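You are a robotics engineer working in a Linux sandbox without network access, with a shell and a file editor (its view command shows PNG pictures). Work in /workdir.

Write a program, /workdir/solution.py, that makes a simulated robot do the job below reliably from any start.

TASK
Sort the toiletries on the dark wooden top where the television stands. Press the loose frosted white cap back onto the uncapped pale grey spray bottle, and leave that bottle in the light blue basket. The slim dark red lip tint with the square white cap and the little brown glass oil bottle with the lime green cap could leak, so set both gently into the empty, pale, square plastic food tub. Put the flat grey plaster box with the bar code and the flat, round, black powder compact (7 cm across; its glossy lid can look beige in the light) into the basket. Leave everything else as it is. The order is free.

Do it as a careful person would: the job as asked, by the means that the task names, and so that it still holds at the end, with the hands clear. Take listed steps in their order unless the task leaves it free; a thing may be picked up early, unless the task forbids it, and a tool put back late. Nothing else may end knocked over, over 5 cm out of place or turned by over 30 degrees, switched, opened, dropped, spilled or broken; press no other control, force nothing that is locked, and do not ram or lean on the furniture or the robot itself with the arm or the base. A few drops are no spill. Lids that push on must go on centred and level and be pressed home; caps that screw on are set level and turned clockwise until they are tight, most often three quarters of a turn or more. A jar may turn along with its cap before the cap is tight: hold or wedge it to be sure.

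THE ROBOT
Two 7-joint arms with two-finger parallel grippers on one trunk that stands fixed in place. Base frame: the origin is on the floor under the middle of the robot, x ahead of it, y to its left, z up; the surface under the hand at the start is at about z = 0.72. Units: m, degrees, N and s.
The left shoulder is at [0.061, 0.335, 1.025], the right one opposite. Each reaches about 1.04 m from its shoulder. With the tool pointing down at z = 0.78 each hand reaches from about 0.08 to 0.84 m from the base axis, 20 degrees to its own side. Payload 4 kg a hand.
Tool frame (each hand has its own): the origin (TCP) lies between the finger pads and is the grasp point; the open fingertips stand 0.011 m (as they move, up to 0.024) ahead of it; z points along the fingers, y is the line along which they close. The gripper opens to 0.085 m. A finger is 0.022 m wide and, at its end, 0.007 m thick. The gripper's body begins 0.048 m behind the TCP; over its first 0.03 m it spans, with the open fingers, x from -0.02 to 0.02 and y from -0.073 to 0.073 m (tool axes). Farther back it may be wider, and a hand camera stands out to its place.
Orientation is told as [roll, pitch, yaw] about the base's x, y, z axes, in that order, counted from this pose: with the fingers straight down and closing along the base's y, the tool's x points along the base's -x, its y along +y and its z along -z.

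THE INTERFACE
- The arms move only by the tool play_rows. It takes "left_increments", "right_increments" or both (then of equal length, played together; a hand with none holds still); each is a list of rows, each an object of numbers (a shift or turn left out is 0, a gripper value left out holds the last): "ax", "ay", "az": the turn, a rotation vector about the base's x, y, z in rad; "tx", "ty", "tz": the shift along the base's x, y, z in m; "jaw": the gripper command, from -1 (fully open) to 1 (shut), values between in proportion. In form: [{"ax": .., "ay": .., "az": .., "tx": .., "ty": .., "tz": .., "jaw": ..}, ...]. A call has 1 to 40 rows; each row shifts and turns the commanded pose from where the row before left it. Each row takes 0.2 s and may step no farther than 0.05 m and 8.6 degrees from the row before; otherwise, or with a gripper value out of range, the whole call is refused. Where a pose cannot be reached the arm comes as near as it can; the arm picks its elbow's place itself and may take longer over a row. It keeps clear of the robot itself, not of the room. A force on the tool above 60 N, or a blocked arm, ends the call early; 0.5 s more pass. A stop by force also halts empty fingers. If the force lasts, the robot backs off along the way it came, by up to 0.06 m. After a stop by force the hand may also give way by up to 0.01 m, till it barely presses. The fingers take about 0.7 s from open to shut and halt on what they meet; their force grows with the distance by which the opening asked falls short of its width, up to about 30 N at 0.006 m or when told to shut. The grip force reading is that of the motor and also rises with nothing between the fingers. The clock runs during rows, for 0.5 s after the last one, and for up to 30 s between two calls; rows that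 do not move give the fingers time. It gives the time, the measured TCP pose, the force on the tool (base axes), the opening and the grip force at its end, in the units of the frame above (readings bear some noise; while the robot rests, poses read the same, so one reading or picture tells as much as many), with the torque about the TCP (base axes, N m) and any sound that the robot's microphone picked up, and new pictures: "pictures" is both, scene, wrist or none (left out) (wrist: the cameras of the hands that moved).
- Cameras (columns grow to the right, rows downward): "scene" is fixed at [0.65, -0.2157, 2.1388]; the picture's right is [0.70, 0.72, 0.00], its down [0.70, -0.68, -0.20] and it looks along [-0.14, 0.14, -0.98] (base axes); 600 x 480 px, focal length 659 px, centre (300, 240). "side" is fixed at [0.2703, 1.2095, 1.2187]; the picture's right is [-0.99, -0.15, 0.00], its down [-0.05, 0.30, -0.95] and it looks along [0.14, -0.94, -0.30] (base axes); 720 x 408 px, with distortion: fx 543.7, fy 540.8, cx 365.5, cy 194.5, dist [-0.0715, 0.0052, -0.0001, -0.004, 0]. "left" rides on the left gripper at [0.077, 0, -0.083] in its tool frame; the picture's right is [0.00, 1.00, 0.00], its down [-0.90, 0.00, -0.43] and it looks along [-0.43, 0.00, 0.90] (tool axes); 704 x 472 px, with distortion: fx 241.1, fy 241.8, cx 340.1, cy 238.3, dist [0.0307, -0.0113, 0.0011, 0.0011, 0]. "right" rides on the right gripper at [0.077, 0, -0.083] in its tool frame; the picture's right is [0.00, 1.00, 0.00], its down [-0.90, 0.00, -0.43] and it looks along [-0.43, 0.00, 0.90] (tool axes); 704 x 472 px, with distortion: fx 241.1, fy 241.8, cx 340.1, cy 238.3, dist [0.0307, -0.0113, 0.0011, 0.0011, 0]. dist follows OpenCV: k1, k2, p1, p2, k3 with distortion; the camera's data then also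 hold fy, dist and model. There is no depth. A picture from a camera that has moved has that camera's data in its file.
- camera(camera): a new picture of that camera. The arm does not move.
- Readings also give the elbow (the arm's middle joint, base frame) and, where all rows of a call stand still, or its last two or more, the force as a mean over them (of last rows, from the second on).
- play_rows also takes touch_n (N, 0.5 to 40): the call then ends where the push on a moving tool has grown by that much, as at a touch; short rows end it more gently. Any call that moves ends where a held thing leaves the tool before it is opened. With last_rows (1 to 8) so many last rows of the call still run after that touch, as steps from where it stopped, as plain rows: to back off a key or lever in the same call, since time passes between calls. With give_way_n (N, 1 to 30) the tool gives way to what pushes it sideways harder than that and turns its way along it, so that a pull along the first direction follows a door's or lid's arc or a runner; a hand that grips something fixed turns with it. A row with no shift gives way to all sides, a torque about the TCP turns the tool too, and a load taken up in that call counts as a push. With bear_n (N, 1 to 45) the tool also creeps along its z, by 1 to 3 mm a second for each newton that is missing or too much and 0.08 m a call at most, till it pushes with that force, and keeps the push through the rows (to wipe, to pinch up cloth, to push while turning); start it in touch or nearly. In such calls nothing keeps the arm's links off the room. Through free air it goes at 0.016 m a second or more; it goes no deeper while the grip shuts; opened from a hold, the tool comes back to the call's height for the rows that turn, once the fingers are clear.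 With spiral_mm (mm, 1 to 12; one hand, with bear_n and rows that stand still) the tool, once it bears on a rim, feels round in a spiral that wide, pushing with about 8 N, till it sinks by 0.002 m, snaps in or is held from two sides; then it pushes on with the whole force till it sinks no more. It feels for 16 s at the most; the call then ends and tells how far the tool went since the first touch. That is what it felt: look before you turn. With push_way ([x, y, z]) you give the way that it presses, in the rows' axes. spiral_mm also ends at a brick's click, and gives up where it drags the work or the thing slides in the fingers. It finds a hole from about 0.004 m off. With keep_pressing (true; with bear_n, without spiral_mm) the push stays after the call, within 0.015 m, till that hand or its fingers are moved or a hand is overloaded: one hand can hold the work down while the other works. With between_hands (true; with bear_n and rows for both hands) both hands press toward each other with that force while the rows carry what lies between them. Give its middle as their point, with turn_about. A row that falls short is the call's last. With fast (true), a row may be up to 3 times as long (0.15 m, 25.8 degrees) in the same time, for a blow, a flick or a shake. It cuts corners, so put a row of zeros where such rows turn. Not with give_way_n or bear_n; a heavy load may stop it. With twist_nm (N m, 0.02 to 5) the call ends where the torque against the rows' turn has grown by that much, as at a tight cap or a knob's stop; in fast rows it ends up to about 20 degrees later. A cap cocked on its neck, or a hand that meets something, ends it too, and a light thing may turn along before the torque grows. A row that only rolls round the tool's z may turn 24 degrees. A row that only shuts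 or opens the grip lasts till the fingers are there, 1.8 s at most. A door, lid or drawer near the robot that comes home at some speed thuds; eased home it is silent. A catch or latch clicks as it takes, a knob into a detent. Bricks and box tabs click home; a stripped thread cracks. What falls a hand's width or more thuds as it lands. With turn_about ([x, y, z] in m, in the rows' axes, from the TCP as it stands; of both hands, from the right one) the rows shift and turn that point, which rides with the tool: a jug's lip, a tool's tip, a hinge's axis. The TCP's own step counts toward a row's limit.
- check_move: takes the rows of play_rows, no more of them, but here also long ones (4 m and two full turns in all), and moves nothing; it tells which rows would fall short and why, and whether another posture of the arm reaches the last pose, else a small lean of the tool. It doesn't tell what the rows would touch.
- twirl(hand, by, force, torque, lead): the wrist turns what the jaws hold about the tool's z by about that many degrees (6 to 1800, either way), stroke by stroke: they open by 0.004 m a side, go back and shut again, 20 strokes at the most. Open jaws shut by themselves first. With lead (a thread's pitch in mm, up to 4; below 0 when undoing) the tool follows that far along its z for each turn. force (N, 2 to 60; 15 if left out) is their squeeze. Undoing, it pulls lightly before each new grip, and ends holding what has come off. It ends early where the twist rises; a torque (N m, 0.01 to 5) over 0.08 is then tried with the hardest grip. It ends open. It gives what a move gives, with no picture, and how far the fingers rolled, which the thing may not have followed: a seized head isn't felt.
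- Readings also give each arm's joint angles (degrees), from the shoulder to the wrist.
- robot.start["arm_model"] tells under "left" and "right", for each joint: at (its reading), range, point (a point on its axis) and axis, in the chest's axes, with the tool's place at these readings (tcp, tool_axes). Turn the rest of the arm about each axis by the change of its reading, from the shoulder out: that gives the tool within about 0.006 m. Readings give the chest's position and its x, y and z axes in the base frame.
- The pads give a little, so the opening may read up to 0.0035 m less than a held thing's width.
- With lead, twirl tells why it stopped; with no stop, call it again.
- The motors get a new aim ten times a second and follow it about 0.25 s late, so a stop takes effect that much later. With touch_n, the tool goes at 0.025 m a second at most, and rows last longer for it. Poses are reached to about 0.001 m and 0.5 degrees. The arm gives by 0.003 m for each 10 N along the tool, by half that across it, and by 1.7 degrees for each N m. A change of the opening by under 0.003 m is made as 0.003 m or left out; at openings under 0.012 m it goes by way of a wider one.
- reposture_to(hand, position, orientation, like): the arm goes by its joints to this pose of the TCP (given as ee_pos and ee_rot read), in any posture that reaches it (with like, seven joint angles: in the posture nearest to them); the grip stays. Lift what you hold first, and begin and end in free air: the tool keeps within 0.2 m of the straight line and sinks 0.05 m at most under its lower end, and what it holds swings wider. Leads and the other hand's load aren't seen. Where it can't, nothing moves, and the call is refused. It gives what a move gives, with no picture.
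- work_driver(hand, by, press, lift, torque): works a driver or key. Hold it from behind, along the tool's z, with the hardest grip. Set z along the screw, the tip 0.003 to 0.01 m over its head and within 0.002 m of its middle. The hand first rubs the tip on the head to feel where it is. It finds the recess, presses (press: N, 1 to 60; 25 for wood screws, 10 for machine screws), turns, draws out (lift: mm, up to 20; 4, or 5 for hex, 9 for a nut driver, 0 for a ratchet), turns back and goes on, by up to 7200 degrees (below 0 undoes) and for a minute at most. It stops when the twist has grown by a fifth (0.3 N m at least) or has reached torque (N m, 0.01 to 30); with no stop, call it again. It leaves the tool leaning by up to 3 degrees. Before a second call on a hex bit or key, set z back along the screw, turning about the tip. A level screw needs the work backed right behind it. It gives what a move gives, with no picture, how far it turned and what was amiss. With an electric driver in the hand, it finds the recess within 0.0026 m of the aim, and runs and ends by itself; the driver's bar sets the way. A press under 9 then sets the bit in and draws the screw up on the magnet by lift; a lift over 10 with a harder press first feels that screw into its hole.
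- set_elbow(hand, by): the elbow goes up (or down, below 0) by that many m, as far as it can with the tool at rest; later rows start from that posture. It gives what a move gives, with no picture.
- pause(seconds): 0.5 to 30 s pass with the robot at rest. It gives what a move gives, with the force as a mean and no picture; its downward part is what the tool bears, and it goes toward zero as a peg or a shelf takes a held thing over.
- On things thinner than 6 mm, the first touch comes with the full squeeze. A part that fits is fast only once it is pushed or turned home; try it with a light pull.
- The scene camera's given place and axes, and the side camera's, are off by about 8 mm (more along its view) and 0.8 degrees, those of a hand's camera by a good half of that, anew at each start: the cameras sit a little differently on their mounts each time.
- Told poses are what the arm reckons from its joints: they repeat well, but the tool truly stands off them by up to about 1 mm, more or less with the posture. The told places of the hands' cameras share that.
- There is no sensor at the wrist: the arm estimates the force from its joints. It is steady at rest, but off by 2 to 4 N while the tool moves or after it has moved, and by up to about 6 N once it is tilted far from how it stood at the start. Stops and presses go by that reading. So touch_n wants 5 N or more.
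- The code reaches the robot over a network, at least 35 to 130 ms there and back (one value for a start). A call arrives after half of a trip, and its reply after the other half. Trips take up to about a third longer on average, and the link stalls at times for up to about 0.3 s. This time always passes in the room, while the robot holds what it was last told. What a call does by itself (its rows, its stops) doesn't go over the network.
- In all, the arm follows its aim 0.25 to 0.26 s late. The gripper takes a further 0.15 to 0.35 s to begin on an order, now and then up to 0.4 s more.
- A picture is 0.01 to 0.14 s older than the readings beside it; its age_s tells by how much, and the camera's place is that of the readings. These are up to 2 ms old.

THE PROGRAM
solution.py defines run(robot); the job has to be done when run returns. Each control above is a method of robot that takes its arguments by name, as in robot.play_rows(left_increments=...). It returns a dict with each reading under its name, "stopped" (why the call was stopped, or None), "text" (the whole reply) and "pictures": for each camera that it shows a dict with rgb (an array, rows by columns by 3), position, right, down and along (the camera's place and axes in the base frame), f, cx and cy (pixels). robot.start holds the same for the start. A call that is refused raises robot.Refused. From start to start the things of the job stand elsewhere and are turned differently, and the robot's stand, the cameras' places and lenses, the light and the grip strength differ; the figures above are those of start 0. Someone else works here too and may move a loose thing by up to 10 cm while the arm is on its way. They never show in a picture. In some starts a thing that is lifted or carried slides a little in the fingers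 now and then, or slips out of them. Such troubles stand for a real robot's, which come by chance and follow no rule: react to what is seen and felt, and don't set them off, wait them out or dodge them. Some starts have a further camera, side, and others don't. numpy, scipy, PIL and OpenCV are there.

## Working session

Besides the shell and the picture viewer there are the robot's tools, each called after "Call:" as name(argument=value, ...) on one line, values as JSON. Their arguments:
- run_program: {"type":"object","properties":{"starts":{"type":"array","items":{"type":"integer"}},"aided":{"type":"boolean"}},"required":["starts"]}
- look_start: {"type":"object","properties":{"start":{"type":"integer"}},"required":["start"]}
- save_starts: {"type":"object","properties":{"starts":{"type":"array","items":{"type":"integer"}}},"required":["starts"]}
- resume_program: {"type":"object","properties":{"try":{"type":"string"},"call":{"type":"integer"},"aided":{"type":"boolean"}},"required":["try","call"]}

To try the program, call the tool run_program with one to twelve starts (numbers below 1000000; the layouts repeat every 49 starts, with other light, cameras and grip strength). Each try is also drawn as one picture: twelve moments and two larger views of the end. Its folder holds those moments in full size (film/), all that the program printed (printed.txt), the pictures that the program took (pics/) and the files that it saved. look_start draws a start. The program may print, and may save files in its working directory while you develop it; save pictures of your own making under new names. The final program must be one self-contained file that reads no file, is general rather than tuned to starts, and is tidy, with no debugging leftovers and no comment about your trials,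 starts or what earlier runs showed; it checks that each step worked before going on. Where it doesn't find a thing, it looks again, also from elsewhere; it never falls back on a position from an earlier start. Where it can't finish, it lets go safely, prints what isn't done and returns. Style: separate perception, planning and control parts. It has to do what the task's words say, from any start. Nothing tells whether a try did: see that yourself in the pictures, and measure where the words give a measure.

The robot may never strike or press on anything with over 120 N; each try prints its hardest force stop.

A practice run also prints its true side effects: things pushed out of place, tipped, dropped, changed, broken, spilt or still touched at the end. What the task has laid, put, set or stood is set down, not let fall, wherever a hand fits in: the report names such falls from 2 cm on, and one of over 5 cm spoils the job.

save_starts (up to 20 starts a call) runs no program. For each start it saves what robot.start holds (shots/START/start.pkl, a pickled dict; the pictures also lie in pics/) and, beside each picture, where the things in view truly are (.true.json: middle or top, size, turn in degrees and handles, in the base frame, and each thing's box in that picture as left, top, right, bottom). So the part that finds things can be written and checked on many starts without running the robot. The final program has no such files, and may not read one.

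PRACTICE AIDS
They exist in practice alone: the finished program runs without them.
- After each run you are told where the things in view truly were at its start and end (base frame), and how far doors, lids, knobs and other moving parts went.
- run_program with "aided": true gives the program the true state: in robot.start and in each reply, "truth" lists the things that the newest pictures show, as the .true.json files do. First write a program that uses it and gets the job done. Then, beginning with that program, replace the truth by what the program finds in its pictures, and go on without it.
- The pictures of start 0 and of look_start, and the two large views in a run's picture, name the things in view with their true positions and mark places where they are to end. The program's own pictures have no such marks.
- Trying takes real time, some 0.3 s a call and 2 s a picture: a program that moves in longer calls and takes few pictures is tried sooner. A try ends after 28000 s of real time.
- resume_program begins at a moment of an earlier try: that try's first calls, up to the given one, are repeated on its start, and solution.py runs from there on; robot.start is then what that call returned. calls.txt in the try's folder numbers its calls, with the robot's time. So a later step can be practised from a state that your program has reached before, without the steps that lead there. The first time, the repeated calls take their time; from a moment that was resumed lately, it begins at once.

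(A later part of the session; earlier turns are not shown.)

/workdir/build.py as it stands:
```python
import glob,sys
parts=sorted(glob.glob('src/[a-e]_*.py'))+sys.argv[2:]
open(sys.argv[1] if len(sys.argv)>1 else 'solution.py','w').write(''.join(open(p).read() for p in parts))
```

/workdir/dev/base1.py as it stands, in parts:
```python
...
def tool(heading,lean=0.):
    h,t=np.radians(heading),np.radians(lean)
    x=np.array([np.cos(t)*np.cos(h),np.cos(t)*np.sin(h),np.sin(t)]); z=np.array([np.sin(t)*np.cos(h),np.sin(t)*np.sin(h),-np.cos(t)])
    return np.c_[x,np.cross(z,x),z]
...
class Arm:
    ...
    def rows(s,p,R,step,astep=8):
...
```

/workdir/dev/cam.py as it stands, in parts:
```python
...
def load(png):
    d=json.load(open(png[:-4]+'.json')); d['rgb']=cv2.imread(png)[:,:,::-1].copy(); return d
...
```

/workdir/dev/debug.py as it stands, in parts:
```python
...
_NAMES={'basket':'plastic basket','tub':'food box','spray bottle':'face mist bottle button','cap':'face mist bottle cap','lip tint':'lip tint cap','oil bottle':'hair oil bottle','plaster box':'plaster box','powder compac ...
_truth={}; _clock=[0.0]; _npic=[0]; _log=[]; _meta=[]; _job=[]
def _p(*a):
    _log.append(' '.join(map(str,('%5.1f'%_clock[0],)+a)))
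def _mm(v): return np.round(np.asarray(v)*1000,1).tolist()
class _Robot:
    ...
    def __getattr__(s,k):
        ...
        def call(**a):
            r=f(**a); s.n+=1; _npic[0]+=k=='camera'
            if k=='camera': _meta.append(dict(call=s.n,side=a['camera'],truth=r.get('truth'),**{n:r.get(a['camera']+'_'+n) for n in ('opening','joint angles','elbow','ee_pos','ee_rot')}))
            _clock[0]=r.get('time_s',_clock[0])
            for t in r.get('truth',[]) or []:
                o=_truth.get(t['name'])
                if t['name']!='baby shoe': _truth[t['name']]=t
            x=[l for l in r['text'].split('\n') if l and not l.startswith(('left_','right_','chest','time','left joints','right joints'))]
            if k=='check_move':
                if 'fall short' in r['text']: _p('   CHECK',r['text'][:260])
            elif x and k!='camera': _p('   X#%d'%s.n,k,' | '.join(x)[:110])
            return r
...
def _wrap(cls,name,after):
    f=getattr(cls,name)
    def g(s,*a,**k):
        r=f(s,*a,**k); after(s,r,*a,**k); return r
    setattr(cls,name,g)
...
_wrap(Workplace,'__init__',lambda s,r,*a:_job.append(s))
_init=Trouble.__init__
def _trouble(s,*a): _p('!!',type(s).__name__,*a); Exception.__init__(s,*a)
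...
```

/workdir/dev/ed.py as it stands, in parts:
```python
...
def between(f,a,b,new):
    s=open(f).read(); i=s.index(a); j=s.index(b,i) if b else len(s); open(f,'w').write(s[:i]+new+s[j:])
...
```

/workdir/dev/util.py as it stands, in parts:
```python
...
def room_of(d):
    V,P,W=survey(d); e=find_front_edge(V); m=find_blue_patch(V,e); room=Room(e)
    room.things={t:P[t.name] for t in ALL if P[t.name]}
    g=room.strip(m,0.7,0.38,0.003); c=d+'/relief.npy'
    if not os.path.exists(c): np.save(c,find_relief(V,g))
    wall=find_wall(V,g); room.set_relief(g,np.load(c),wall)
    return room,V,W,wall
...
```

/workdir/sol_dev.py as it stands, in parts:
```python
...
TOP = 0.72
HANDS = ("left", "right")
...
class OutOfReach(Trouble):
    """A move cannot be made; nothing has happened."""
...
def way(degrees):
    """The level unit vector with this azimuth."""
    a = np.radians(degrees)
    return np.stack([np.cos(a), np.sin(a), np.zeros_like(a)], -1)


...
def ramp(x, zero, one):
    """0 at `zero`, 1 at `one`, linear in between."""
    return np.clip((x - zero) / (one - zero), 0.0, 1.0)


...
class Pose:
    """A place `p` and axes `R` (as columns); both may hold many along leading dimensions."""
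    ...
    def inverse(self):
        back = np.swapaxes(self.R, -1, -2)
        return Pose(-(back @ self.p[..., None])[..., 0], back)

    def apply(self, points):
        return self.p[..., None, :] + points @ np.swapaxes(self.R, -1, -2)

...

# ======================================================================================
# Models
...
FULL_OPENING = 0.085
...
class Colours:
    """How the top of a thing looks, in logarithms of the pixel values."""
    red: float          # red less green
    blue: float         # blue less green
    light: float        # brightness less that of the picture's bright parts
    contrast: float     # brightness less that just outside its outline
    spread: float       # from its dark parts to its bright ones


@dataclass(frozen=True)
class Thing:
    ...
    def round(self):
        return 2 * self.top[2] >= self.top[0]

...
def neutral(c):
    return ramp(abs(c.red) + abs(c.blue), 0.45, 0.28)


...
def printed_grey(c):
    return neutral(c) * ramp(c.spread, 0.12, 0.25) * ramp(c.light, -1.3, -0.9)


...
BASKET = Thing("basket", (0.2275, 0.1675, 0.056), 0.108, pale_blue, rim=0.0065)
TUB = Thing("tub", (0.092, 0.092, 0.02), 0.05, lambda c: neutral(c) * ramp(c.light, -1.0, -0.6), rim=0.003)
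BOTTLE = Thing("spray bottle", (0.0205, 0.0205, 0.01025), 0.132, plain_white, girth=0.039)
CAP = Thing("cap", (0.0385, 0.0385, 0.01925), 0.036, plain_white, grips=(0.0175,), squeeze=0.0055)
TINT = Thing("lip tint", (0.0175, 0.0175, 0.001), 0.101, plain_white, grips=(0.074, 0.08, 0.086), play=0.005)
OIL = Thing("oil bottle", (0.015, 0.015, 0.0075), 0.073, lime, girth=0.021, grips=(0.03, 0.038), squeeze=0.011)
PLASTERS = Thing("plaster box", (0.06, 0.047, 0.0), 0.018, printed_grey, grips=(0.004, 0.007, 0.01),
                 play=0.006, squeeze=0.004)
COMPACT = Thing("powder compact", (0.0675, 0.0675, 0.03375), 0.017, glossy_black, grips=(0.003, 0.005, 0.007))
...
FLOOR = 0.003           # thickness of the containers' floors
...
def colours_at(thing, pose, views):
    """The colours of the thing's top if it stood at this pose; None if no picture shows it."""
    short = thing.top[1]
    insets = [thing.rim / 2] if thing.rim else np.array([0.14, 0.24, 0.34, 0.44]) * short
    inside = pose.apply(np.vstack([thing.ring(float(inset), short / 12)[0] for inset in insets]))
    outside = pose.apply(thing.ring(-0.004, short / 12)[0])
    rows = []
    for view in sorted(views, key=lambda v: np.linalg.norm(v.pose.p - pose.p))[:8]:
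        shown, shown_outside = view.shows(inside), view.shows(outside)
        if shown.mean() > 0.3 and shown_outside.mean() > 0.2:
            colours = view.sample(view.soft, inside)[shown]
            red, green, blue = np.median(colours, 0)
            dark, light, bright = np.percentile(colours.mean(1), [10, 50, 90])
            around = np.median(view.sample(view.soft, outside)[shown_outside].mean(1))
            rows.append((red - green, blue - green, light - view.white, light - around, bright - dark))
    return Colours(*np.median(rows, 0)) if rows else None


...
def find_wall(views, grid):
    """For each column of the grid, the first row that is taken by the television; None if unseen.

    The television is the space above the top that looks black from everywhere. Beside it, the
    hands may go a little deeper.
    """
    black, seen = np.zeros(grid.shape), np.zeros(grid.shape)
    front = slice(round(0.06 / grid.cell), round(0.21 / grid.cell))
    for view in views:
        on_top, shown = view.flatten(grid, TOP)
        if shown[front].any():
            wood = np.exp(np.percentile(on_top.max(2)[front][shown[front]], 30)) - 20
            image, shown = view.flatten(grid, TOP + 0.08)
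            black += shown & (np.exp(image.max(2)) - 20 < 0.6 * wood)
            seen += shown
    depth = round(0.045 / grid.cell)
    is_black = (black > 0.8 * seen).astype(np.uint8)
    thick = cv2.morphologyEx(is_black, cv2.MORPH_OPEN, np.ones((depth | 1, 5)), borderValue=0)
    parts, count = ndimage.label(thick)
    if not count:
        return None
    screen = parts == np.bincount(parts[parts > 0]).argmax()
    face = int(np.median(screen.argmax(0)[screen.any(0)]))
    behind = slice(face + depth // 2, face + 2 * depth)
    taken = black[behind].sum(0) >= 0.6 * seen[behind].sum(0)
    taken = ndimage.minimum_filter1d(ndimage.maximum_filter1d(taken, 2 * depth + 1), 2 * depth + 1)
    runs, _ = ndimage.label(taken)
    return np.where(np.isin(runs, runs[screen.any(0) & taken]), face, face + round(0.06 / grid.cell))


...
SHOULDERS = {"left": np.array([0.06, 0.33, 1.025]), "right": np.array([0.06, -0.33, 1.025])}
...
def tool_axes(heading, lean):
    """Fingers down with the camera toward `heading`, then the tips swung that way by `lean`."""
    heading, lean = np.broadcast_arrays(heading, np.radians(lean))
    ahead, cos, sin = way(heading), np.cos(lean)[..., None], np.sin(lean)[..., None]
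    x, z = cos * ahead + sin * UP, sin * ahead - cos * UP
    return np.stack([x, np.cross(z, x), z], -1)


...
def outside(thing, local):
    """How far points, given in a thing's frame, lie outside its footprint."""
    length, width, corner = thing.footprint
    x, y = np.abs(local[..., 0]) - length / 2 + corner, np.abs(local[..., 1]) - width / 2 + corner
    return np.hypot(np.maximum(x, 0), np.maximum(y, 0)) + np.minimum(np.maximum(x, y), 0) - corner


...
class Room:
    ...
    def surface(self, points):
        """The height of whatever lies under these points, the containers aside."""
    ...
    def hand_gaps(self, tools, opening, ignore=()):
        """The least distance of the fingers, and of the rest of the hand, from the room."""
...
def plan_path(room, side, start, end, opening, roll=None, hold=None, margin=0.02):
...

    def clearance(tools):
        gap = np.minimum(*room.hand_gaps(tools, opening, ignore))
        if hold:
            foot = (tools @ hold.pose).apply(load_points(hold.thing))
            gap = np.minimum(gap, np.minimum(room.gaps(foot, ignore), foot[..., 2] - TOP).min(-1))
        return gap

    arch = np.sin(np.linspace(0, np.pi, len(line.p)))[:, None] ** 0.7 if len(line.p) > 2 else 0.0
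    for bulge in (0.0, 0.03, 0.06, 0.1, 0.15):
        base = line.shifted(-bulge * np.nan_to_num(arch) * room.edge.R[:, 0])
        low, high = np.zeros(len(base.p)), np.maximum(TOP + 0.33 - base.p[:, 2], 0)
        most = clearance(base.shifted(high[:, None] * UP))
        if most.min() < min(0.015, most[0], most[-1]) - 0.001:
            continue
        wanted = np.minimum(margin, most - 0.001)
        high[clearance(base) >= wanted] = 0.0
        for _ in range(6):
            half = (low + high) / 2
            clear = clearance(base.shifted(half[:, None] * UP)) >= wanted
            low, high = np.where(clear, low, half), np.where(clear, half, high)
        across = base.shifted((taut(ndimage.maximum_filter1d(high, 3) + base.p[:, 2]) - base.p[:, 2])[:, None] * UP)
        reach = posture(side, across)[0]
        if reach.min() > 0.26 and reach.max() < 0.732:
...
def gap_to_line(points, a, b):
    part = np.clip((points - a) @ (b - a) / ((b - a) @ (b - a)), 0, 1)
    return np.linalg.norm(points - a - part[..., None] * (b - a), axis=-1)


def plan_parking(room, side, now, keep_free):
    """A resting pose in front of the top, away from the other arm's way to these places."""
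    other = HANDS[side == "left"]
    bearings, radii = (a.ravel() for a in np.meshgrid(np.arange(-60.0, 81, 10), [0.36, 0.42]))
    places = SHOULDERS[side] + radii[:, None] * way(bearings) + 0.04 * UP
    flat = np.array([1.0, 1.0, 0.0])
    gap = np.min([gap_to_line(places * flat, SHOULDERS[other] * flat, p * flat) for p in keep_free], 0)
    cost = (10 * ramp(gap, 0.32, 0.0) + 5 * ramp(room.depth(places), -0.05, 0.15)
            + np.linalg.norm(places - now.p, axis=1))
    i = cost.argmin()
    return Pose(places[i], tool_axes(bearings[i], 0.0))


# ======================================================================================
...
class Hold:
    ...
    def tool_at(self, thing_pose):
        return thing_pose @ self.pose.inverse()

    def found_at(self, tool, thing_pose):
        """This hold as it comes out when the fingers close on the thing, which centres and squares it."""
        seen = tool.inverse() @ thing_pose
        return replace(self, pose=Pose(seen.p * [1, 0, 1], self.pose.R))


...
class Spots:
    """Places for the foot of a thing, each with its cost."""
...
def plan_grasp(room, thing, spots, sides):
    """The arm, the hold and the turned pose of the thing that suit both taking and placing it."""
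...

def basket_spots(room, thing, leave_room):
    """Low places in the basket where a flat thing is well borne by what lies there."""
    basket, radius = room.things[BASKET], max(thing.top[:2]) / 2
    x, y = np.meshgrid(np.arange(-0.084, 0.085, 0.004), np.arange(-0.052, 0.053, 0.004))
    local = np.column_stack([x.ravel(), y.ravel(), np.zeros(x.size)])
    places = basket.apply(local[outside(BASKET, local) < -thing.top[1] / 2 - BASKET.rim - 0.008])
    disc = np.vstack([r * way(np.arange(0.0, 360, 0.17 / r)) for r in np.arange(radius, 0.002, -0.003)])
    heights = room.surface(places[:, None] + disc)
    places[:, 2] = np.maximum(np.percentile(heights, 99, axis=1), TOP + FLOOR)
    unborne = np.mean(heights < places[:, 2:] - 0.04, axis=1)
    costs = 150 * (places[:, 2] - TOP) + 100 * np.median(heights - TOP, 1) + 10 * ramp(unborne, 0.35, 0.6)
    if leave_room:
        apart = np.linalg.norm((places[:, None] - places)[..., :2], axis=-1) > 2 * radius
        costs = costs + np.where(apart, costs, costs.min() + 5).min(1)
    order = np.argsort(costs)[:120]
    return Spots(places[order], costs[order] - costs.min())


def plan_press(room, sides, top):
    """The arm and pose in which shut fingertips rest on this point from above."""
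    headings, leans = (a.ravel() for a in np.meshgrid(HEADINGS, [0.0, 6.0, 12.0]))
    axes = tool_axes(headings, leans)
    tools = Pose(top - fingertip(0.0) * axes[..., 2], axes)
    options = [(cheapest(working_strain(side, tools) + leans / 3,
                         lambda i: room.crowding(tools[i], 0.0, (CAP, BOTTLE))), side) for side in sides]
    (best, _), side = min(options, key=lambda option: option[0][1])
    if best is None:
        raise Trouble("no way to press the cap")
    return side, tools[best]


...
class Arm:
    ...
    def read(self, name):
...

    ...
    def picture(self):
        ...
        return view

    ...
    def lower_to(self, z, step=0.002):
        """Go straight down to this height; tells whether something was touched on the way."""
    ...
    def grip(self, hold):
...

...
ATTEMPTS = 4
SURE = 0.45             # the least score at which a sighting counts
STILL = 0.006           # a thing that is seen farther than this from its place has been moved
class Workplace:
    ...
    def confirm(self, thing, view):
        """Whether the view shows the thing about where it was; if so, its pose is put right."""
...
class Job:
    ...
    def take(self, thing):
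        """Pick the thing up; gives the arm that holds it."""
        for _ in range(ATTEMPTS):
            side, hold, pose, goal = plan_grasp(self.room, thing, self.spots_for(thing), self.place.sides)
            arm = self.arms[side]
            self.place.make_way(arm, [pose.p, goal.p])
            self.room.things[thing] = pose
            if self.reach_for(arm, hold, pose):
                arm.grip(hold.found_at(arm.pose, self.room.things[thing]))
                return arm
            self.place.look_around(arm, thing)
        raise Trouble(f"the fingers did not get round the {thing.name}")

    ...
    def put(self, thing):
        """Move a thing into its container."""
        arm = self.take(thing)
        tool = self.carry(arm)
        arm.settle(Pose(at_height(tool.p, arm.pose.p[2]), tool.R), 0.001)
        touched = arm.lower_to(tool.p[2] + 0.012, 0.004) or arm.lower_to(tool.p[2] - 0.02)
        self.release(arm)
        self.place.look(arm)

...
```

```bash
cd /workdir && python - <<'E'
from dev.ed import *
sub(A,'''    spread: float       # from its dark parts to its bright ones
''','''    spread: float       # from its dark parts to its bright ones
    motley: float       # how far its hues differ from one another
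''')
sub(A,'return neutral(c) * ramp(c.spread, 0.12, 0.25) * ramp(c.light, -1.3, -0.9)','return neutral(c) * ramp(c.spread, 0.12, 0.25) * ramp(c.light, -1.3, -0.9) * ramp(c.motley, 0.3, 0.15)')
sub(A,'0.073, lime','0.074, lime')
sub(A,'0.132, plain_white','0.1325, plain_white')
sub(A,'(0.06, 0.047, 0.0), 0.018,','(0.06, 0.047, 0.0), 0.0185,')
sub(B,'''            rows.append((red - green, blue - green, light - view.white, light - around, bright - dark))''',
'''            hues = colours[:, [0, 2]] - colours[:, [1]] - (red - green, blue - green)
            rows.append((red - green, blue - green, light - view.white, light - around, bright - dark,
                         np.percentile(np.abs(hues).sum(1), 85)))''')
sub(B,'return np.where(np.isin(runs, runs[screen.any(0) & taken]), face, face + round(0.06 / grid.cell))',
      'beside = ~np.isin(runs, runs[screen.any(0) & taken])\n    return face + beside * round(0.06 / grid.cell) - round(0.006 / grid.cell)')
sub(C,'''        if most.min() < min(0.015, most[0], most[-1]) - 0.001:
            continue
''','''        if most.min() < min(0.015, most[0], max(most[-1], 0.004)) - 0.001:
            continue
''')
sub(C,'''    arch = np.sin(''','''    if clearance(line[-1:])[0] < 0:
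        raise OutOfReach(f"no room for the {side} hand")
    arch = np.sin(''')
between(C,'def plan_parking','# ======','''def plan_parking(room, side, now, keep_free):
    """A resting pose high over or before the top's edge, away from the other arm's way to these places."""
    bearings, radii = (a.ravel() for a in np.meshgrid(np.arange(-70.0, 81, 10), [0.3, 0.36, 0.42]))
    tools = Pose(SHOULDERS[side] + radii[:, None] * way(bearings), tool_axes(bearings, 0.0))
    flat, other = np.array([1.0, 1.0, 0.0]), SHOULDERS[HANDS[side == "left"]]
    gap = np.min([gap_to_line(tools.p * flat, other * flat, p * flat) for p in keep_free], 0)
    depth = room.depth(tools.p)
    costs = 10 * ramp(gap, 0.3, 0.0) + 3 * ramp(depth, 0.0, 0.1) + 3 * (0.42 - radii) + np.linalg.norm(tools.p - now.p, axis=1)
    costs[(depth > 0.09) | (np.minimum(*room.hand_gaps(tools, FULL_OPENING)) < 0.03)] = np.inf
    return tools[costs.argmin()] if np.isfinite(costs.min()) else now


''')
between(C,'def basket_spots','def plan_press','''def basket_spots(room, thing, leave_room):
    """Low places in the basket where a flat thing is borne by what lies there, with no hole to slide into."""
    basket, radius = room.things[BASKET], max(thing.top[:2]) / 2
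    x, y = np.meshgrid(np.arange(-0.084, 0.085, 0.004), np.arange(-0.052, 0.053, 0.004))
    local = np.column_stack([x.ravel(), y.ravel(), np.zeros(x.size)])
    local = local[outside(BASKET, local) < -thing.top[1] / 2 - BASKET.rim - 0.008]
    disc = np.vstack([r * way(np.arange(0.0, 360, 0.2 / r)) for r in np.arange(radius + 0.016, 0.002, -0.004)])
    places, heights = basket.apply(local), room.surface(basket.apply(local[:, None] + disc))
    under = np.linalg.norm(disc, axis=1) < radius + 0.001
    places[:, 2] = np.maximum(np.percentile(heights[:, under], 99, axis=1), TOP + FLOOR)
    off_wall = outside(BASKET, local[:, None] + disc) < -BASKET.rim - 0.012
    holes = np.mean(off_wall * ramp(places[:, 2:] - heights, 0.04, 0.07), axis=1)
    costs = 150 * (places[:, 2] - TOP) + 30 * holes
    if leave_room:
        apart = np.linalg.norm((places[:, None] - places)[..., :2], axis=-1) > 2 * radius
        costs = costs + 0.5 * np.where(apart, costs, costs.min() + 5).min(1)
    order = np.argsort(costs)[:120]
    return Spots(places[order], costs[order] - costs.min())


''')
sub(J,'arm.lower_to(tool.p[2] - 0.02)','arm.lower_to(tool.p[2] - 0.035)')
sub(J,'''                arm.grip(hold.found_at(arm.pose, self.room.things[thing]))
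''','''                arm.grip(hold.found_at(arm.pose, self.room.things[thing]))
                self.place.confirm(thing, arm.picture())
''')
sub(J,'SURE = 0.45 ','SURE = 0.5  ')
G='dev/debug.py'
sub(G,"**{n:r.get(a['camera']+'_'+n) for n in","**{n:_job[0].arms[a['camera']].read(n) for n in")
sub(G,"x=[l for l in r['text'].split('\\n') if l and not l.startswith(('left_',","x=[l for l in r['text'].split('\\n') if l and 'as much as was asked' not in l and not l.startswith(('stops so far','left_',")
sub(G,"_init=Trouble","""def _tr(name):
    t=_truth.get(_NAMES[name]); return t and (t['centre'],t.get('yaw'),t.get('tilt'))
_wrap(Job,'put',lambda s,r,thing:_p('PUT',thing.name,_tr(thing.name),'released',np.round(s.room.things[thing].p,3),'in basket',_mm((s.room.things[BASKET].inverse()@s.room.things[thing]).p[:2])))
_wrap(Workplace,'confirm',lambda s,r,thing,view:s.arms[view.camera].hold and s.arms[view.camera].hold.thing is thing and _p('  tool frame',_mm((s.arms[view.camera].pose.inverse()@_last[0].pose).p),_mm(s.arms[view.camera].hold.pose.p)))
_init=Trouble""")
E
python build.py sol_dev.py; cat > dev/tmp.py <<'E'
from dev.util import *
ims=[]
for d in sys.argv[1:]:
    room,V,W,wall=room_of(d); Wi=W.inverse(); room.things.pop(TINT)
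    for th in (COMPACT,PLASTERS):
        sp=basket_spots(room,th,th is COMPACT)
        side,hold,pose,place=plan_grasp(room,th,sp,HANDS); b=hold.tool_at(place)
        print(d[5:],th.name[:4],np.round(Wi.apply(sp.places[:1]),3),'->',np.round((Wi@place).p,3),'h%d'%(Wi@b).yaw,np.round(np.array(room.hand_gaps(b,hold.loose,(th,)))*1000).astype(int))
        room.things[th]=place
E
python -m dev.tmp runs/013_*; python -m dev.det_test runs/015_start1 runs/015_start41
```

```text
013_start1 powd [[ 0.499 -0.089  0.816]] -> [ 0.497 -0.097  0.816] h-10 [ 9 21]
013_start1 plas [[ 0.51  -0.096  0.833]] -> [ 0.51  -0.096  0.833] h80 [ 9 28]
013_start12 powd [[ 0.498 -0.093  0.819]] -> [ 0.498 -0.093  0.819] h-10 [10 20]
013_start12 plas [[ 0.51  -0.096  0.836]] -> [ 0.504 -0.103  0.836] h-59 [ 9 24]
013_start14 powd [[ 0.497 -0.097  0.816]] -> [ 0.491 -0.091  0.819] h65 [ 8 27]
013_start14 plas [[ 0.501 -0.098  0.836]] -> [ 0.501 -0.098  0.836] h14 [11 28]
013_start35 powd [[ 0.498 -0.093  0.816]] -> [ 0.499 -0.089  0.816] h-10 [ 8 31]
013_start35 plas [[ 0.505 -0.099  0.833]] -> [ 0.49  -0.095  0.833] h30 [ 9 32]
013_start4 powd [[ 0.499 -0.089  0.816]] -> [ 0.497 -0.097  0.819] h-14 [10 22]
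013_start4 plas [[ 0.511 -0.092  0.836]] -> [ 0.486 -0.094  0.836] h-14 [12 34]
013_start41 powd [[ 0.499 -0.089  0.816]] -> [ 0.499 -0.089  0.816] h-5 [ 7 28]
013_start41 plas [[ 0.51  -0.096  0.833]] -> [ 0.504 -0.103  0.833] h35 [11 25]
015_start1 17 tub 0.98(+0.1)/0.31  spra 0.89(+0.5)/-  cap 0.99(+0.2)/0.12  lip  0.99(+2.3)/0.41  oil  0.96(+0.2)/-  plas 0.98(+1.8)/0.53  powd 0.78(+0.0)/0.32
015_start41 17 tub 0.98(+0.9)/0.36  spra 0.82(+0.3)/0.24  cap 1.00(+0.0)/0.14  lip  0.95(-0.3)/0.50  oil  0.98(+0.1)/-  plas 0.97(+0.0)/0.41  powd 0.68(+2.1)/0.37
```

```bash
cd /workdir && python - <<'E'
from dev.ed import *
sub(C,'''    costs = 150 * (places[:, 2] - TOP) + 30 * holes
''','''    sticks_out = ramp(places[:, 2] - TOP - BASKET.height, -0.004, 0.004)
    costs = 150 * (places[:, 2] - TOP) + 30 * holes + 20 * sticks_out
''')
sub(C,'costs = costs + 0.5 * np.where(apart, costs, costs.min() + 5).min(1)','costs = costs + np.where(apart, costs, costs.min() + 20).min(1)')
E
python build.py sol_dev.py; python -m dev.tmp runs/013_*
```

```text
013_start1 powd [[ 0.503 -0.074  0.819]] -> [ 0.503 -0.074  0.819] h20 [10 18]
013_start1 plas [[ 0.498 -0.146  0.807]] -> [ 0.487 -0.144  0.813] h80 [ 2 29]
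013_start12 powd [[ 0.488 -0.14   0.816]] -> [ 0.468 -0.119  0.819] h50 [10 29]
013_start12 plas [[ 0.516 -0.068  0.813]] -> [ 0.5   -0.052  0.819] h59 [ 9 30]
013_start14 powd [[ 0.488 -0.136  0.816]] -> [ 0.486 -0.127  0.819] h-54 [ 8 27]
013_start14 plas [[ 0.517 -0.065  0.816]] -> [ 0.503 -0.057  0.819] h44 [ 7 39]
013_start35 powd [[ 0.504 -0.07   0.819]] -> [ 0.503 -0.074  0.819] h0 [ 9 33]
013_start35 plas [[ 0.498 -0.146  0.81 ]] -> [ 0.487 -0.144  0.816] h-70 [ 6 25]
013_start4 powd [[ 0.468 -0.119  0.822]] -> [ 0.471 -0.124  0.822] h55 [11 27]
013_start4 plas [[ 0.515 -0.072  0.813]] -> [ 0.509 -0.067  0.816] h25 [ 9 20]
013_start41 powd [[ 0.488 -0.136  0.816]] -> [ 0.504 -0.07   0.819] h25 [ 7 27]
013_start41 plas [[ 0.498 -0.146  0.81 ]] -> [ 0.485 -0.135  0.816] h-74 [ 6 30]
```

```bash
cd /workdir && python build.py solution.py dev/debug.py && python -c "import solution"
```

```text
(no output)
```

Call:
run_program(starts=[1,4,14,41], aided=true)

```text
start 1: the program ran to its end; ended at 278 s after 243 calls; force stops 0; side effects: none; picture: runs/016_start1/film.png
truly, at the start (base frame, m): face mist bottle middle [0.48, -0.199, 0.779], turned 30.0 degrees; lip tint middle [0.433, -0.029, 0.757], turned -65.0 degrees; food box middle [0.558, 0.427, 0.745], turned -118.0 degrees; hair oil bottle middle [0.56, 0.12, 0.755], turned -90.0 degrees; powder compact middle [0.577, 0.243, 0.725], turned -29.0 degrees; plastic basket middle [0.46, -0.117, 0.774], turned -103.0 degrees; plaster box middle [0.422, -0.411, 0.729], turned -40.0 degrees; face mist bottle button middle [0.48, -0.199, 0.848], slid to -0.0 (shut 0.0, open 0.005); lid middle [0.56, 0.12, 0.787], turned -90.0 degrees; television middle [0.676, -0.265,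 0.925], turned -90.0 degrees; lip tint cap middle [0.433, -0.029, 0.803], turned -65.0 degrees; body scrub tube middle [0.438, -0.18, 0.782], turned -171.0 degrees; face wash tube middle [0.412, -0.12, 0.782], turned 140.0 degrees; day cream tube middle [0.406, -0.153, 0.78], turned 161.0 degrees; baby shoe middle [0.482, -0.12, 0.774]; baby shoe middle [0.491, -0.062, 0.774]
truly, at the end (base frame, m): face mist bottle middle [0.481, -0.199, 0.779], turned 30.0 degrees; lip tint middle [0.562, 0.409, 0.757], turned -59.0 degrees; food box middle [0.558, 0.427, 0.745], turned -118.0 degrees; hair oil bottle middle [0.554, 0.445, 0.758], turned -130.0 degrees; powder compact middle [0.511, -0.076, 0.792], turned -95.0 degrees; plastic basket middle [0.46, -0.117, 0.774], turned -103.0 degrees; plaster box middle [0.513, -0.115, 0.805], turned 76.0 degrees; baby shoe middle [0.487, -0.058, 0.774]; face wash tube middle [0.412, -0.12, 0.782], turned 140.0 degrees; powder compact lid middle [0.514, -0.082, 0.8], turned to -0.0 degrees (shut 0.0, open 110.0); coat button middle [0.55, -0.521, 0.722], turned -90.0 degrees; day cream tube middle [0.406, -0.153, 0.78], turned 161.0 degrees; soap box middle [0.484, -0.063, 0.74], turned -13.0 degrees; battery pack middle [0.508, -0.442, 0.728], turned -86.0 degrees; earbud case lid middle [0.597, -0.554, 0.738], turned to -0.0 degrees (shut 0.0, open 105.0); baby shoe middle [0.48, -0.122, 0.774]
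truly, parts that move: face mist bottle button slides from 0 (shut) to 5 (open) mm: -0 at the start, -0 to -0 on the way, -0 at the end; powder compact lid turns from 0 (shut) to 110 (open) degrees: -0 at the start, -0 to -0 on the way, -0 at the end; television power button slides from 0 (shut) to 2 (open) mm: -0 at the start, -0 to -0 on the way, -0 at the end; earbud case lid turns from 0 (shut) to 105 (open) degrees: -0 at the start, -0 to -0 on the way, -0 at the end; pill box lid turns from 0 (shut) to 105 (open) degrees: -0 at the start, -0 to -0 on the way, -0 at the end; floss box lid turns from 0 (shut) to 105 (open) degrees: -0 at the start, -0 to -0 on the way, -0 at the end
t=278 []

start 4: the program ran to its end; ended at 250 s after 272 calls; force stops 0; side effects: none; picture: runs/016_start4/film.png
truly, at the start (base frame, m): face mist bottle middle [0.517, -0.091, 0.779], turned -15.0 degrees; lip tint middle [0.604, 0.062, 0.757], turned -110.0 degrees; food box middle [0.838, 0.212, 0.745], turned 81.0 degrees; hair oil bottle middle [0.799, 0.078, 0.755], turned -135.0 degrees; powder compact middle [0.689, 0.142, 0.725], turned 139.0 degrees; plastic basket middle [0.561, -0.019, 0.774], turned -148.0 degrees; plaster box middle [0.326, -0.201, 0.729], turned -85.0 degrees; television middle [0.609, -0.277, 0.925], turned -135.0 degrees; face mist bottle button middle [0.517, -0.091, 0.848], slid to -0.0 (shut 0.0, open 0.005); face mist bottle cap middle [0.481, -0.184, 0.738], turned -135.0 degrees; floss box lid middle [0.461, -0.271, 0.733], turned to -0.0 degrees (shut 0.0, open 105.0); body scrub tube middle [0.5, -0.048, 0.782], turned 144.0 degrees; floss box middle [0.461, -0.271, 0.725], turned -148.0 degrees; eraser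 middle [0.427, -0.264, 0.724], turned -130.0 degrees; pill box lid middle [0.371, -0.196, 0.732], turned to -0.0 degrees (shut 0.0, open 105.0); paper slip middle [0.417, -0.157, 0.72], its own corners [[0.427, -0.107, 0.72], [0.369, -0.174, 0.72], [0.407, -0.206, 0.72], [0.465, -0.14, 0.72]], 100% lying open
truly, at the end (base frame, m): face mist bottle middle [0.518, -0.091, 0.779], turned -15.0 degrees; lip tint middle [0.856, 0.224, 0.757], turned -170.0 degrees; food box middle [0.838, 0.212, 0.745], turned 81.0 degrees; hair oil bottle middle [0.825, 0.199, 0.758], turned -85.0 degrees; powder compact middle [0.626, -0.026, 0.795], turned 90.0 degrees; plastic basket middle [0.561, -0.019, 0.774], turned -148.0 degrees; plaster box middle [0.601, -0.049, 0.81], turned -158.0 degrees; face wash tube middle [0.525, 0.012, 0.782], turned 95.0 degrees; day cream tube middle [0.497, -0.006, 0.78], turned 116.0 degrees; pill box lid middle [0.371, -0.196, 0.732], turned to -0.0 degrees (shut 0.0, open 105.0); pill box middle [0.372, -0.196, 0.724], turned -157.0 degrees; lid middle [0.825, 0.199, 0.79], turned -85.0 degrees; baby shoe middle [0.621, 0.003, 0.774]; face mist bottle button middle [0.518, -0.091, 0.848], slid to -0.0 (shut 0.0, open 0.005); face mist bottle cap middle [0.518, -0.091, 0.843], turned -136.0 degrees; day cream tube cap middle [0.497, -0.006, 0.732], turned 116.0 degrees
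truly, parts that move: face mist bottle button slides from 0 (shut) to 5 (open) mm: -0 at the start, -0 to -0 on the way, -0 at the end; floss box lid turns from 0 (shut) to 105 (open) degrees: -0 at the start, -0 to -0 on the way, -0 at the end; pill box lid turns from 0 (shut) to 105 (open) degrees: -0 at the start, -0 to -0 on the way, -0 at the end; powder compact lid turns from 0 (shut) to 110 (open) degrees: -0 at the start, -0 to -0 on the way, -0 at the end; television power button slides from 0 (shut) to 2 (open) mm: -0 at the start, -0 to -0 on the way, -0 at the end
t=250 []

start 14: the program ran to its end; ended at 239 s after 251 calls; force stops 0; side effects: none; picture: runs/016_start14/film.png
truly, at the start (base frame, m): face mist bottle middle [0.517, -0.091, 0.779], turned -15.0 degrees; lip tint middle [0.604, 0.062, 0.757], turned -110.0 degrees; food box middle [0.835, 0.25, 0.745], turned 19.0 degrees; hair oil bottle middle [0.799, 0.078, 0.755], turned -135.0 degrees; powder compact middle [0.916, 0.152, 0.725], turned 22.0 degrees; plastic basket middle [0.561, -0.019, 0.774], turned -148.0 degrees; plaster box middle [0.326, -0.201, 0.729], turned -85.0 degrees; television middle [0.609, -0.277, 0.925], turned -135.0 degrees; face mist bottle button middle [0.517, -0.091, 0.848], slid to -0.0 (shut 0.0, open 0.005); lip tint cap middle [0.604, 0.062, 0.803], turned -110.0 degrees; face wash tube middle [0.525, 0.012, 0.782], turned 95.0 degrees; day cream tube middle [0.497, -0.006, 0.78], turned 116.0 degrees; body scrub tube middle [0.5, -0.048, 0.782], turned 144.0 degrees; baby shoe middle [0.622, -0.002, 0.774]; baby shoe middle [0.574, -0.036, 0.774]; day cream tube cap middle [0.497, -0.006, 0.732], turned 116.0 degrees
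truly, at the end (base frame, m): face mist bottle middle [0.511, -0.093, 0.78], turned -15.0 degrees; lip tint middle [0.825, 0.234, 0.757], turned -10.0 degrees; food box middle [0.835, 0.25, 0.745], turned 19.0 degrees; hair oil bottle middle [0.843, 0.265, 0.758], turned -44.0 degrees; powder compact middle [0.556, -0.07, 0.781], turned -44.0 degrees; plastic basket middle [0.561, -0.019, 0.774], turned -148.0 degrees; plaster box middle [0.6, -0.055, 0.801], turned -146.0 degrees; face wash tube middle [0.525, 0.012, 0.782], turned 95.0 degrees; day cream tube middle [0.497, -0.006, 0.78], turned 116.0 degrees; lip tint cap middle [0.825, 0.234, 0.803], turned -10.0 degrees; pill box lid middle [0.371, -0.196, 0.732], turned to -0.0 degrees (shut 0.0, open 105.0); pill box middle [0.372, -0.196, 0.724], turned -157.0 degrees; face wash tube cap middle [0.525, 0.012, 0.732], turned 95.0 degrees; lid middle [0.843, 0.265, 0.79], turned -44.0 degrees; face mist bottle button middle [0.508, -0.094, 0.848], slid to -0.0 (shut 0.0, open 0.005); face mist bottle cap middle [0.508, -0.094, 0.844], turned -75.0 degrees
truly, parts that move: face mist bottle button slides from 0 (shut) to 5 (open) mm: -0 at the start, -0 to -0 on the way, -0 at the end; pill box lid turns from 0 (shut) to 105 (open) degrees: -0 at the start, -0 to -0 on the way, -0 at the end; television power button slides from 0 (shut) to 2 (open) mm: -0 at the start, -0 to -0 on the way, -0 at the end; powder compact lid turns from 0 (shut) to 110 (open) degrees: -0 at the start, -0 to -0 on the way, -0 at the end; floss box lid turns from 0 (shut) to 105 (open) degrees: -0 at the start, -0 to -0 on the way, -0 at the end; earbud case lid turns from 0 (shut) to 105 (open) degrees: -0 at the start, -0 to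 -0 on the way, -0 at the end
t=239 []

start 41: the program ran to its end; ended at 277 s after 312 calls; force stops 0; side effects: none; picture: runs/016_start41/film.png
truly, at the start (base frame, m): face mist bottle middle [0.553, -0.056, 0.779], turned -15.0 degrees; lip tint middle [0.639, 0.098, 0.757], turned -110.0 degrees; food box middle [0.951, 0.418, 0.745], turned -97.0 degrees; hair oil bottle middle [0.834, 0.113, 0.755], turned -135.0 degrees; powder compact middle [0.773, 0.238, 0.725], turned 82.0 degrees; plastic basket middle [0.596, 0.016, 0.774], turned -148.0 degrees; plaster box middle [0.361, -0.165, 0.729], turned -85.0 degrees; lip tint cap middle [0.639, 0.098, 0.803], turned -110.0 degrees; face mist bottle button middle [0.553, -0.056, 0.848], slid to -0.0 (shut 0.0, open 0.005); face wash tube middle [0.56, 0.048, 0.782], turned 95.0 degrees; day cream tube middle [0.533, 0.029, 0.78], turned 116.0 degrees; television middle [0.645, -0.241, 0.925], turned -135.0 degrees; body scrub tube middle [0.536, -0.012, 0.782], turned 144.0 degrees; baby shoe middle [0.657, 0.033, 0.774]; baby shoe middle [0.61, -0.001, 0.774]; pill box lid middle [0.407, -0.16, 0.732], turned to -0.0 degrees (shut 0.0, open 105.0)
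truly, at the end (base frame, m): face mist bottle middle [0.553, -0.056, 0.779], turned -15.0 degrees; lip tint middle [0.639, 0.098, 0.757], turned -110.0 degrees; food box middle [0.951, 0.418, 0.745], turned -97.0 degrees; hair oil bottle middle [0.935, 0.407, 0.758], turned -95.0 degrees; powder compact middle [0.655, 0.01, 0.796], turned 30.0 degrees; plastic basket middle [0.596, 0.016, 0.774], turned -148.0 degrees; plaster box middle [0.65, -0.01, 0.811], turned -150.0 degrees; lip tint cap middle [0.639, 0.098, 0.803], turned -110.0 degrees; face wash tube middle [0.56, 0.048, 0.782], turned 95.0 degrees; day cream tube middle [0.533, 0.029, 0.78], turned 116.0 degrees; day cream tube cap middle [0.533, 0.029, 0.732], turned 116.0 degrees; body scrub tube middle [0.536, -0.012, 0.782], turned 144.0 degrees; baby shoe middle [0.656, 0.035, 0.774]; powder compact lid middle [0.653, 0.004, 0.804], turned to -0.0 degrees (shut 0.0, open 110.0); face mist bottle button middle [0.553, -0.056, 0.848], slid to -0.0 (shut 0.0, open 0.005); face mist bottle cap middle [0.553, -0.056, 0.843], turned -65.0 degrees
truly, parts that move: face mist bottle button slides from 0 (shut) to 5 (open) mm: -0 at the start, -0 to -0 on the way, -0 at the end; pill box lid turns from 0 (shut) to 105 (open) degrees: -0 at the start, -0 to -0 on the way, -0 at the end; powder compact lid turns from 0 (shut) to 110 (open) degrees: -0 at the start, -0 to -0 on the way, -0 at the end; television power button slides from 0 (shut) to 2 (open) mm: -0 at the start, -0 to -0 on the way, -0 at the end; floss box lid turns from 0 (shut) to 105 (open) degrees: -0 at the start, -0 to -0 on the way, -0 at the end; earbud case lid turns from 0 (shut) to 105 (open) degrees: -0 at the start, -0 to -0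 on the way, -0 at the end
t=277 ['216.3 !! OutOfReach the left arm cannot follow the path']
```

```bash
cd /workdir && for s in 1 4 14 41; do echo == $s; grep -E "PUT (pow|pla)|tool frame|CHECK|!!|press|X#|False [0-9]|lower 0.(80|79|86)[0-9]* True" runs/016_start$s/log.txt | cut -c1-175; done; python - <<'E'
import pickle,numpy as np
m=pickle.load(open(f'runs/016_start1/meta.pkl','rb'))['meta']
for i,x in enumerate(m[:18]): print(i+1,x['side'][0],np.round(x['joint angles']).astype(int).tolist(),np.round(x['ee_pos'],2).tolist())
E
```

```text
== 1
109.2   tool frame [0.5, 1.4, 40.2] [0.2, -0.0, 40.0]
122.5   lower 0.8610 True r [0.4805, -0.1997, 0.8669] h-60 l0 q[-8, 48, -69] F[-0.5, 0.6, 0.0] o0.0389/22
141.7    X#111 play_rows heard: snap
141.7   press True r [0.4802, -0.1996, 0.8845] h20 l1 q[4, 49, -1] F[-1.3, -0.6, 19.2] o0.0000/12
161.9   tool frame [8.5, -0.2, 62.6] [8.3, 0.0, 62.2]
192.2   tool frame [-4.5, 0.3, 104.4] [-4.5, 0.0, 104.0]
206.2   lower 0.7920 True l [0.5657, 0.402, 0.8274] h-60 l0 q[9, 49, 61] F[-2.5, 1.5, 1.4] o0.0180/16
223.0   tool frame [-4.1, 0.2, 20.0] [-3.7, 0.0, 19.9]
235.0   lower 0.8042 True l [0.4999, -0.0788, 0.8172] h9 l16 q[-1, 43, -58] F[-1.7, -0.3, 3.6] o0.0679/21
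237.6 PUT powder compact ([0.511, -0.076, 0.798], -95.0, 27) released [ 0.502 -0.078  0.797] in basket [48.2, -31.6]
255.2   tool frame [6.3, -0.1, 25.5] [6.1, 0.0, 24.7]
267.7   lower 0.8058 True r [0.5039, -0.1021, 0.8272] h149 l-20 q[51, 44, 71] F[0.4, -0.1, 2.8] o0.0592/10
270.3 PUT plaster box ([0.513, -0.115, 0.805], 76.0, 30) released [ 0.506 -0.103  0.802] in basket [23.9, -44.6]
== 4
 76.2   tool frame [-0.1, -1.7, 40.3] [-0.3, 0.0, 39.8]
 92.4   lower 0.8608 True l [0.5186, -0.0932, 0.8751] h-110 l0 q[24, 73, 54] F[0.9, -0.3, 0.7] o0.0387/16
 98.4   lower 0.8608 True l [0.5196, -0.0934, 0.875] h-110 l0 q[24, 73, 54] F[1.4, 0.6, 1.2] o0.0387/16
103.6   lower 0.8608 True l [0.5186, -0.0919, 0.8752] h-110 l0 q[24, 73, 54] F[0.6, 0.1, 1.2] o0.0387/16
108.9   lower 0.8608 True l [0.5177, -0.0923, 0.8751] h-110 l0 q[24, 73, 54] F[0.4, -0.6, 0.8] o0.0387/16
115.2   lower 0.8608 True l [0.5171, -0.093, 0.8665] h-110 l0 q[23, 72, 54] F[0.8, 0.3, 2.1] o0.0387/16
135.2    X#138 play_rows heard: snap
135.2   press True r [0.5191, -0.0915, 0.8847] h0 l1 q[-1, 57, -26] F[-1.5, 1.1, 15.8] o0.0000/16
150.7   tool frame [-19.5, -3.3, 58.6] [-19.4, 0.0, 58.2]
174.2   tool frame [-34.4, -0.5, 102.4] [-34.8, 0.0, 102.3]
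186.8   lower 0.7956 True l [0.8474, 0.2215, 0.8303] h10 l24 q[-3, 50, -20] F[1.1, -3.4, 1.1] o0.0179/20
205.4   tool frame [-2.0, -0.4, 19.8] [-1.8, -0.0, 19.3]
215.9   lower 0.8034 True l [0.6239, -0.0186, 0.815] h-29 l8 q[2, 54, -3] F[1.2, -1.1, 2.9] o0.0678/26
218.1 PUT powder compact ([0.626, -0.026, 0.798], 90.0, 30) released [ 0.625 -0.019  0.796] in basket [52.2, -31.9]
230.8   tool frame [-2.8, 0.2, 28.4] [-2.7, -0.0, 28.2]
242.6   lower 0.8063 True l [0.6029, -0.0463, 0.8283] h-70 l8 q[27, 61, 22] F[2.2, -2.7, 2.2] o0.0595/8
244.9 PUT plaster box ([0.601, -0.049, 0.81], -158.0, 29) released [ 0.603 -0.048  0.8  ] in basket [19.8, -44.9]
== 14
 78.1   tool frame [-0.0, 0.0, 40.7] [0.1, -0.0, 40.3]
 91.6   lower 0.8613 True l [0.5171, -0.0929, 0.8757] h-50 l0 q[4, 70, 5] F[-0.2, -1.3, 2.2] o0.0388/13
 97.7   lower 0.8613 True l [0.5183, -0.0933, 0.8667] h-50 l0 q[4, 69, 5] F[-0.5, -0.8, 2.5] o0.0388/12
116.5    X#112 play_rows heard: snap
116.5   press True r [0.518, -0.0923, 0.8846] h0 l0 q[-13, 58, -16] F[1.3, -0.2, 14.0] o0.0000/13
132.9   tool frame [-23.7, 2.0, 56.9] [-24.1, 0.0, 56.7]
162.6   tool frame [-28.0, 0.2, 107.0] [-27.3, -0.0, 107.1]
190.3   tool frame [-6.2, 2.2, 20.8] [-6.5, -0.0, 20.6]
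204.7   lower 0.8050 True l [0.5743, -0.0432, 0.8177] h-89 l31 q[-4, 36, 70] F[-2.8, 0.2, 2.4] o0.0676/18
207.1 PUT powder compact ([0.56, -0.066, 0.787], -39.0, 51) released [ 0.574 -0.048  0.797] in basket [-3.4, -31.3]
223.3   tool frame [-3.5, 1.6, 28.5] [-3.0, 0.0, 27.9]
232.7   lower 0.8067 True l [0.5968, -0.0482, 0.8362] h-69 l8 q[29, 62, 20] F[-0.3, 0.5, 4.0] o0.0596/8
235.1 PUT plaster box ([0.6, -0.055, 0.801], -146.0, 45) released [ 0.597 -0.049  0.808] in basket [15.9, -43.7]
== 41
 77.9   tool frame [0.5, 1.9, 40.6] [0.6, 0.0, 40.3]
 94.2   lower 0.8613 True l [0.5508, -0.0542, 0.8755] h-49 l0 q[-1, 70, 12] F[0.4, -0.2, 1.4] o0.0389/19
 96.6   lower 0.8613 True l [0.5518, -0.0548, 0.8753] h-50 l0 q[-1, 71, 13] F[0.3, 0.8, 0.7] o0.0389/18
 99.5   lower 0.8613 True l [0.551, -0.0526, 0.876] h-50 l0 q[-2, 71, 13] F[-1.2, 0.0, 1.5] o0.0389/19
101.7   lower 0.8613 True l [0.5498, -0.0538, 0.8755] h-50 l0 q[-1, 70, 13] F[0.2, 0.3, 2.9] o0.0389/19
107.0   lower 0.8613 True l [0.5486, -0.0544, 0.8755] h-50 l0 q[-1, 70, 13] F[-0.3, 0.1, 1.5] o0.0389/18
112.4   lower 0.8613 True l [0.5505, -0.0559, 0.8753] h-50 l0 q[-1, 71, 13] F[-0.4, 0.0, 1.0] o0.0389/19
115.4   lower 0.8613 True l [0.5514, -0.0559, 0.8757] h-50 l0 q[-1, 70, 13] F[-1.7, 0.0, 1.2] o0.0389/18
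117.7   lower 0.8613 True l [0.5534, -0.0548, 0.8753] h-50 l0 q[-1, 71, 13] F[-1.4, 0.7, 1.9] o0.0389/18
120.1   lower 0.8613 True l [0.5522, -0.0538, 0.8753] h-50 l0 q[-1, 71, 13] F[-1.5, 0.3, 1.2] o0.0389/18
125.4   lower 0.8613 True l [0.5516, -0.052, 0.8753] h-50 l0 q[-1, 70, 13] F[-0.5, -0.7, 1.2] o0.0389/18
130.6   lower 0.8613 True l [0.5506, -0.0525, 0.8754] h-50 l0 q[-1, 71, 13] F[-1.7, 0.3, 0.7] o0.0389/18
135.9   lower 0.8613 True l [0.5483, -0.0526, 0.8753] h-50 l0 q[-1, 70, 12] F[0.0, 0.6, 0.9] o0.0389/18
138.9   lower 0.8613 True l [0.5484, -0.0529, 0.8753] h-50 l0 q[-1, 70, 12] F[0.1, 0.1, 0.5] o0.0389/19
144.2   lower 0.8613 True l [0.5474, -0.0552, 0.8753] h-50 l0 q[-1, 70, 12] F[-1.6, 1.5, 1.3] o0.0389/19
148.0   lower 0.8613 True l [0.548, -0.0557, 0.8755] h-50 l0 q[-1, 70, 12] F[-0.7, 0.8, 1.5] o0.0389/18
151.0   lower 0.8613 True l [0.5491, -0.0572, 0.8755] h-50 l0 q[-1, 71, 12] F[-1.5, 0.9, 0.4] o0.0389/19
156.3   lower 0.8613 True l [0.55, -0.057, 0.8751] h-50 l0 q[0, 71, 12] F[0.6, -0.2, 1.5] o0.0389/19
162.3   lower 0.8613 True l [0.5518, -0.0564, 0.8667] h-50 l0 q[0, 70, 12] F[-0.3, -0.1, 1.0] o0.0389/19
185.7    X#203 play_rows heard: snap
185.7   press True r [0.5512, -0.0544, 0.8843] h0 l1 q[-14, 62, -19] F[-1.2, 1.7, 21.0] o0.0000/23
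203.2   tool frame [-23.8, 1.8, 57.8] [-24.0, 0.0, 57.6]
216.3    CHECK left hand would fall short: row 11 (row 11: the arm would meet the other arm; short by 0.02 m and 4.0 degrees; another posture of the arm reaches the last pose)
216.3 !! OutOfReach the left arm cannot follow the path
228.8   tool frame [-4.6, -0.4, 20.1] [-4.8, 0.0, 20.1]
240.5   lower 0.8016 True l [0.658, 0.0203, 0.8129] h-20 l16 q[-8, 40, -2] F[-0.2, 0.3, 2.4] o0.0671/26
242.8 PUT powder compact ([0.66, 0.014, 0.8], 32.0, 30) released [0.659 0.02  0.792] in basket [56.5, -32.2]
258.7   tool frame [-6.2, -0.4, 28.1] [-6.1, 0.0, 28.1]
270.8   lower 0.8037 True l [0.6507, 0.0022, 0.8356] h-50 l16 q[32, 49, 4] F[-1.7, 0.1, 4.3] o0.0592/9
273.2 PUT plaster box ([0.65, -0.01, 0.811], -150.0, 38) released [0.652 0.001 0.807] in basket [40.4, -44.9]
1 l [55, 19, -2, 113, 29, 40, -79] [0.37, 0.02, 0.92]
2 l [47, 25, 3, 103, 24, 46, -80] [0.47, 0.07, 0.92]
3 l [56, 18, 8, 114, 24, 50, -104] [0.38, 0.12, 0.93]
4 l [-19, 21, -23, 112, -16, 38, 70] [0.49, 0.24, 0.92]
5 l [42, 14, 14, 116, 13, 50, -97] [0.39, 0.22, 0.93]
6 l [32, 19, 17, 114, 21, 42, -81] [0.48, 0.29, 0.92]
7 l [-73, 22, -56, 115, 7, 49, 74] [0.39, 0.44, 0.93]
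8 r [36, 23, -29, 110, 42, 51, -100] [0.37, -0.03, 0.92]
9 r [26, 26, -24, 104, 40, 51, -93] [0.46, -0.08, 0.93]
10 r [-19, 16, -33, 116, -4, 46, 70] [0.4, -0.21, 0.93]
11 r [35, 18, 5, 114, 26, 40, -80] [0.47, -0.19, 0.92]
12 r [36, 12, 8, 117, 14, 51, -98] [0.38, -0.22, 0.93]
13 r [-59, 29, -55, 113, 8, 39, 55] [0.48, -0.37, 0.92]
14 r [1, 14, -12, 117, 20, 52, -105] [0.4, -0.34, 0.93]
15 r [-51, 20, -22, 113, -17, 39, 72] [0.46, -0.48, 0.92]
16 r [-70, 20, -24, 113, -18, 48, 99] [0.38, -0.54, 0.92]
17 r [-11, 19, 16, 108, 0, 42, -25] [0.46, -0.53, 0.93]
18 r [14, 36, 14, 102, -12, 44, -64] [0.52, -0.29, 0.83]
```

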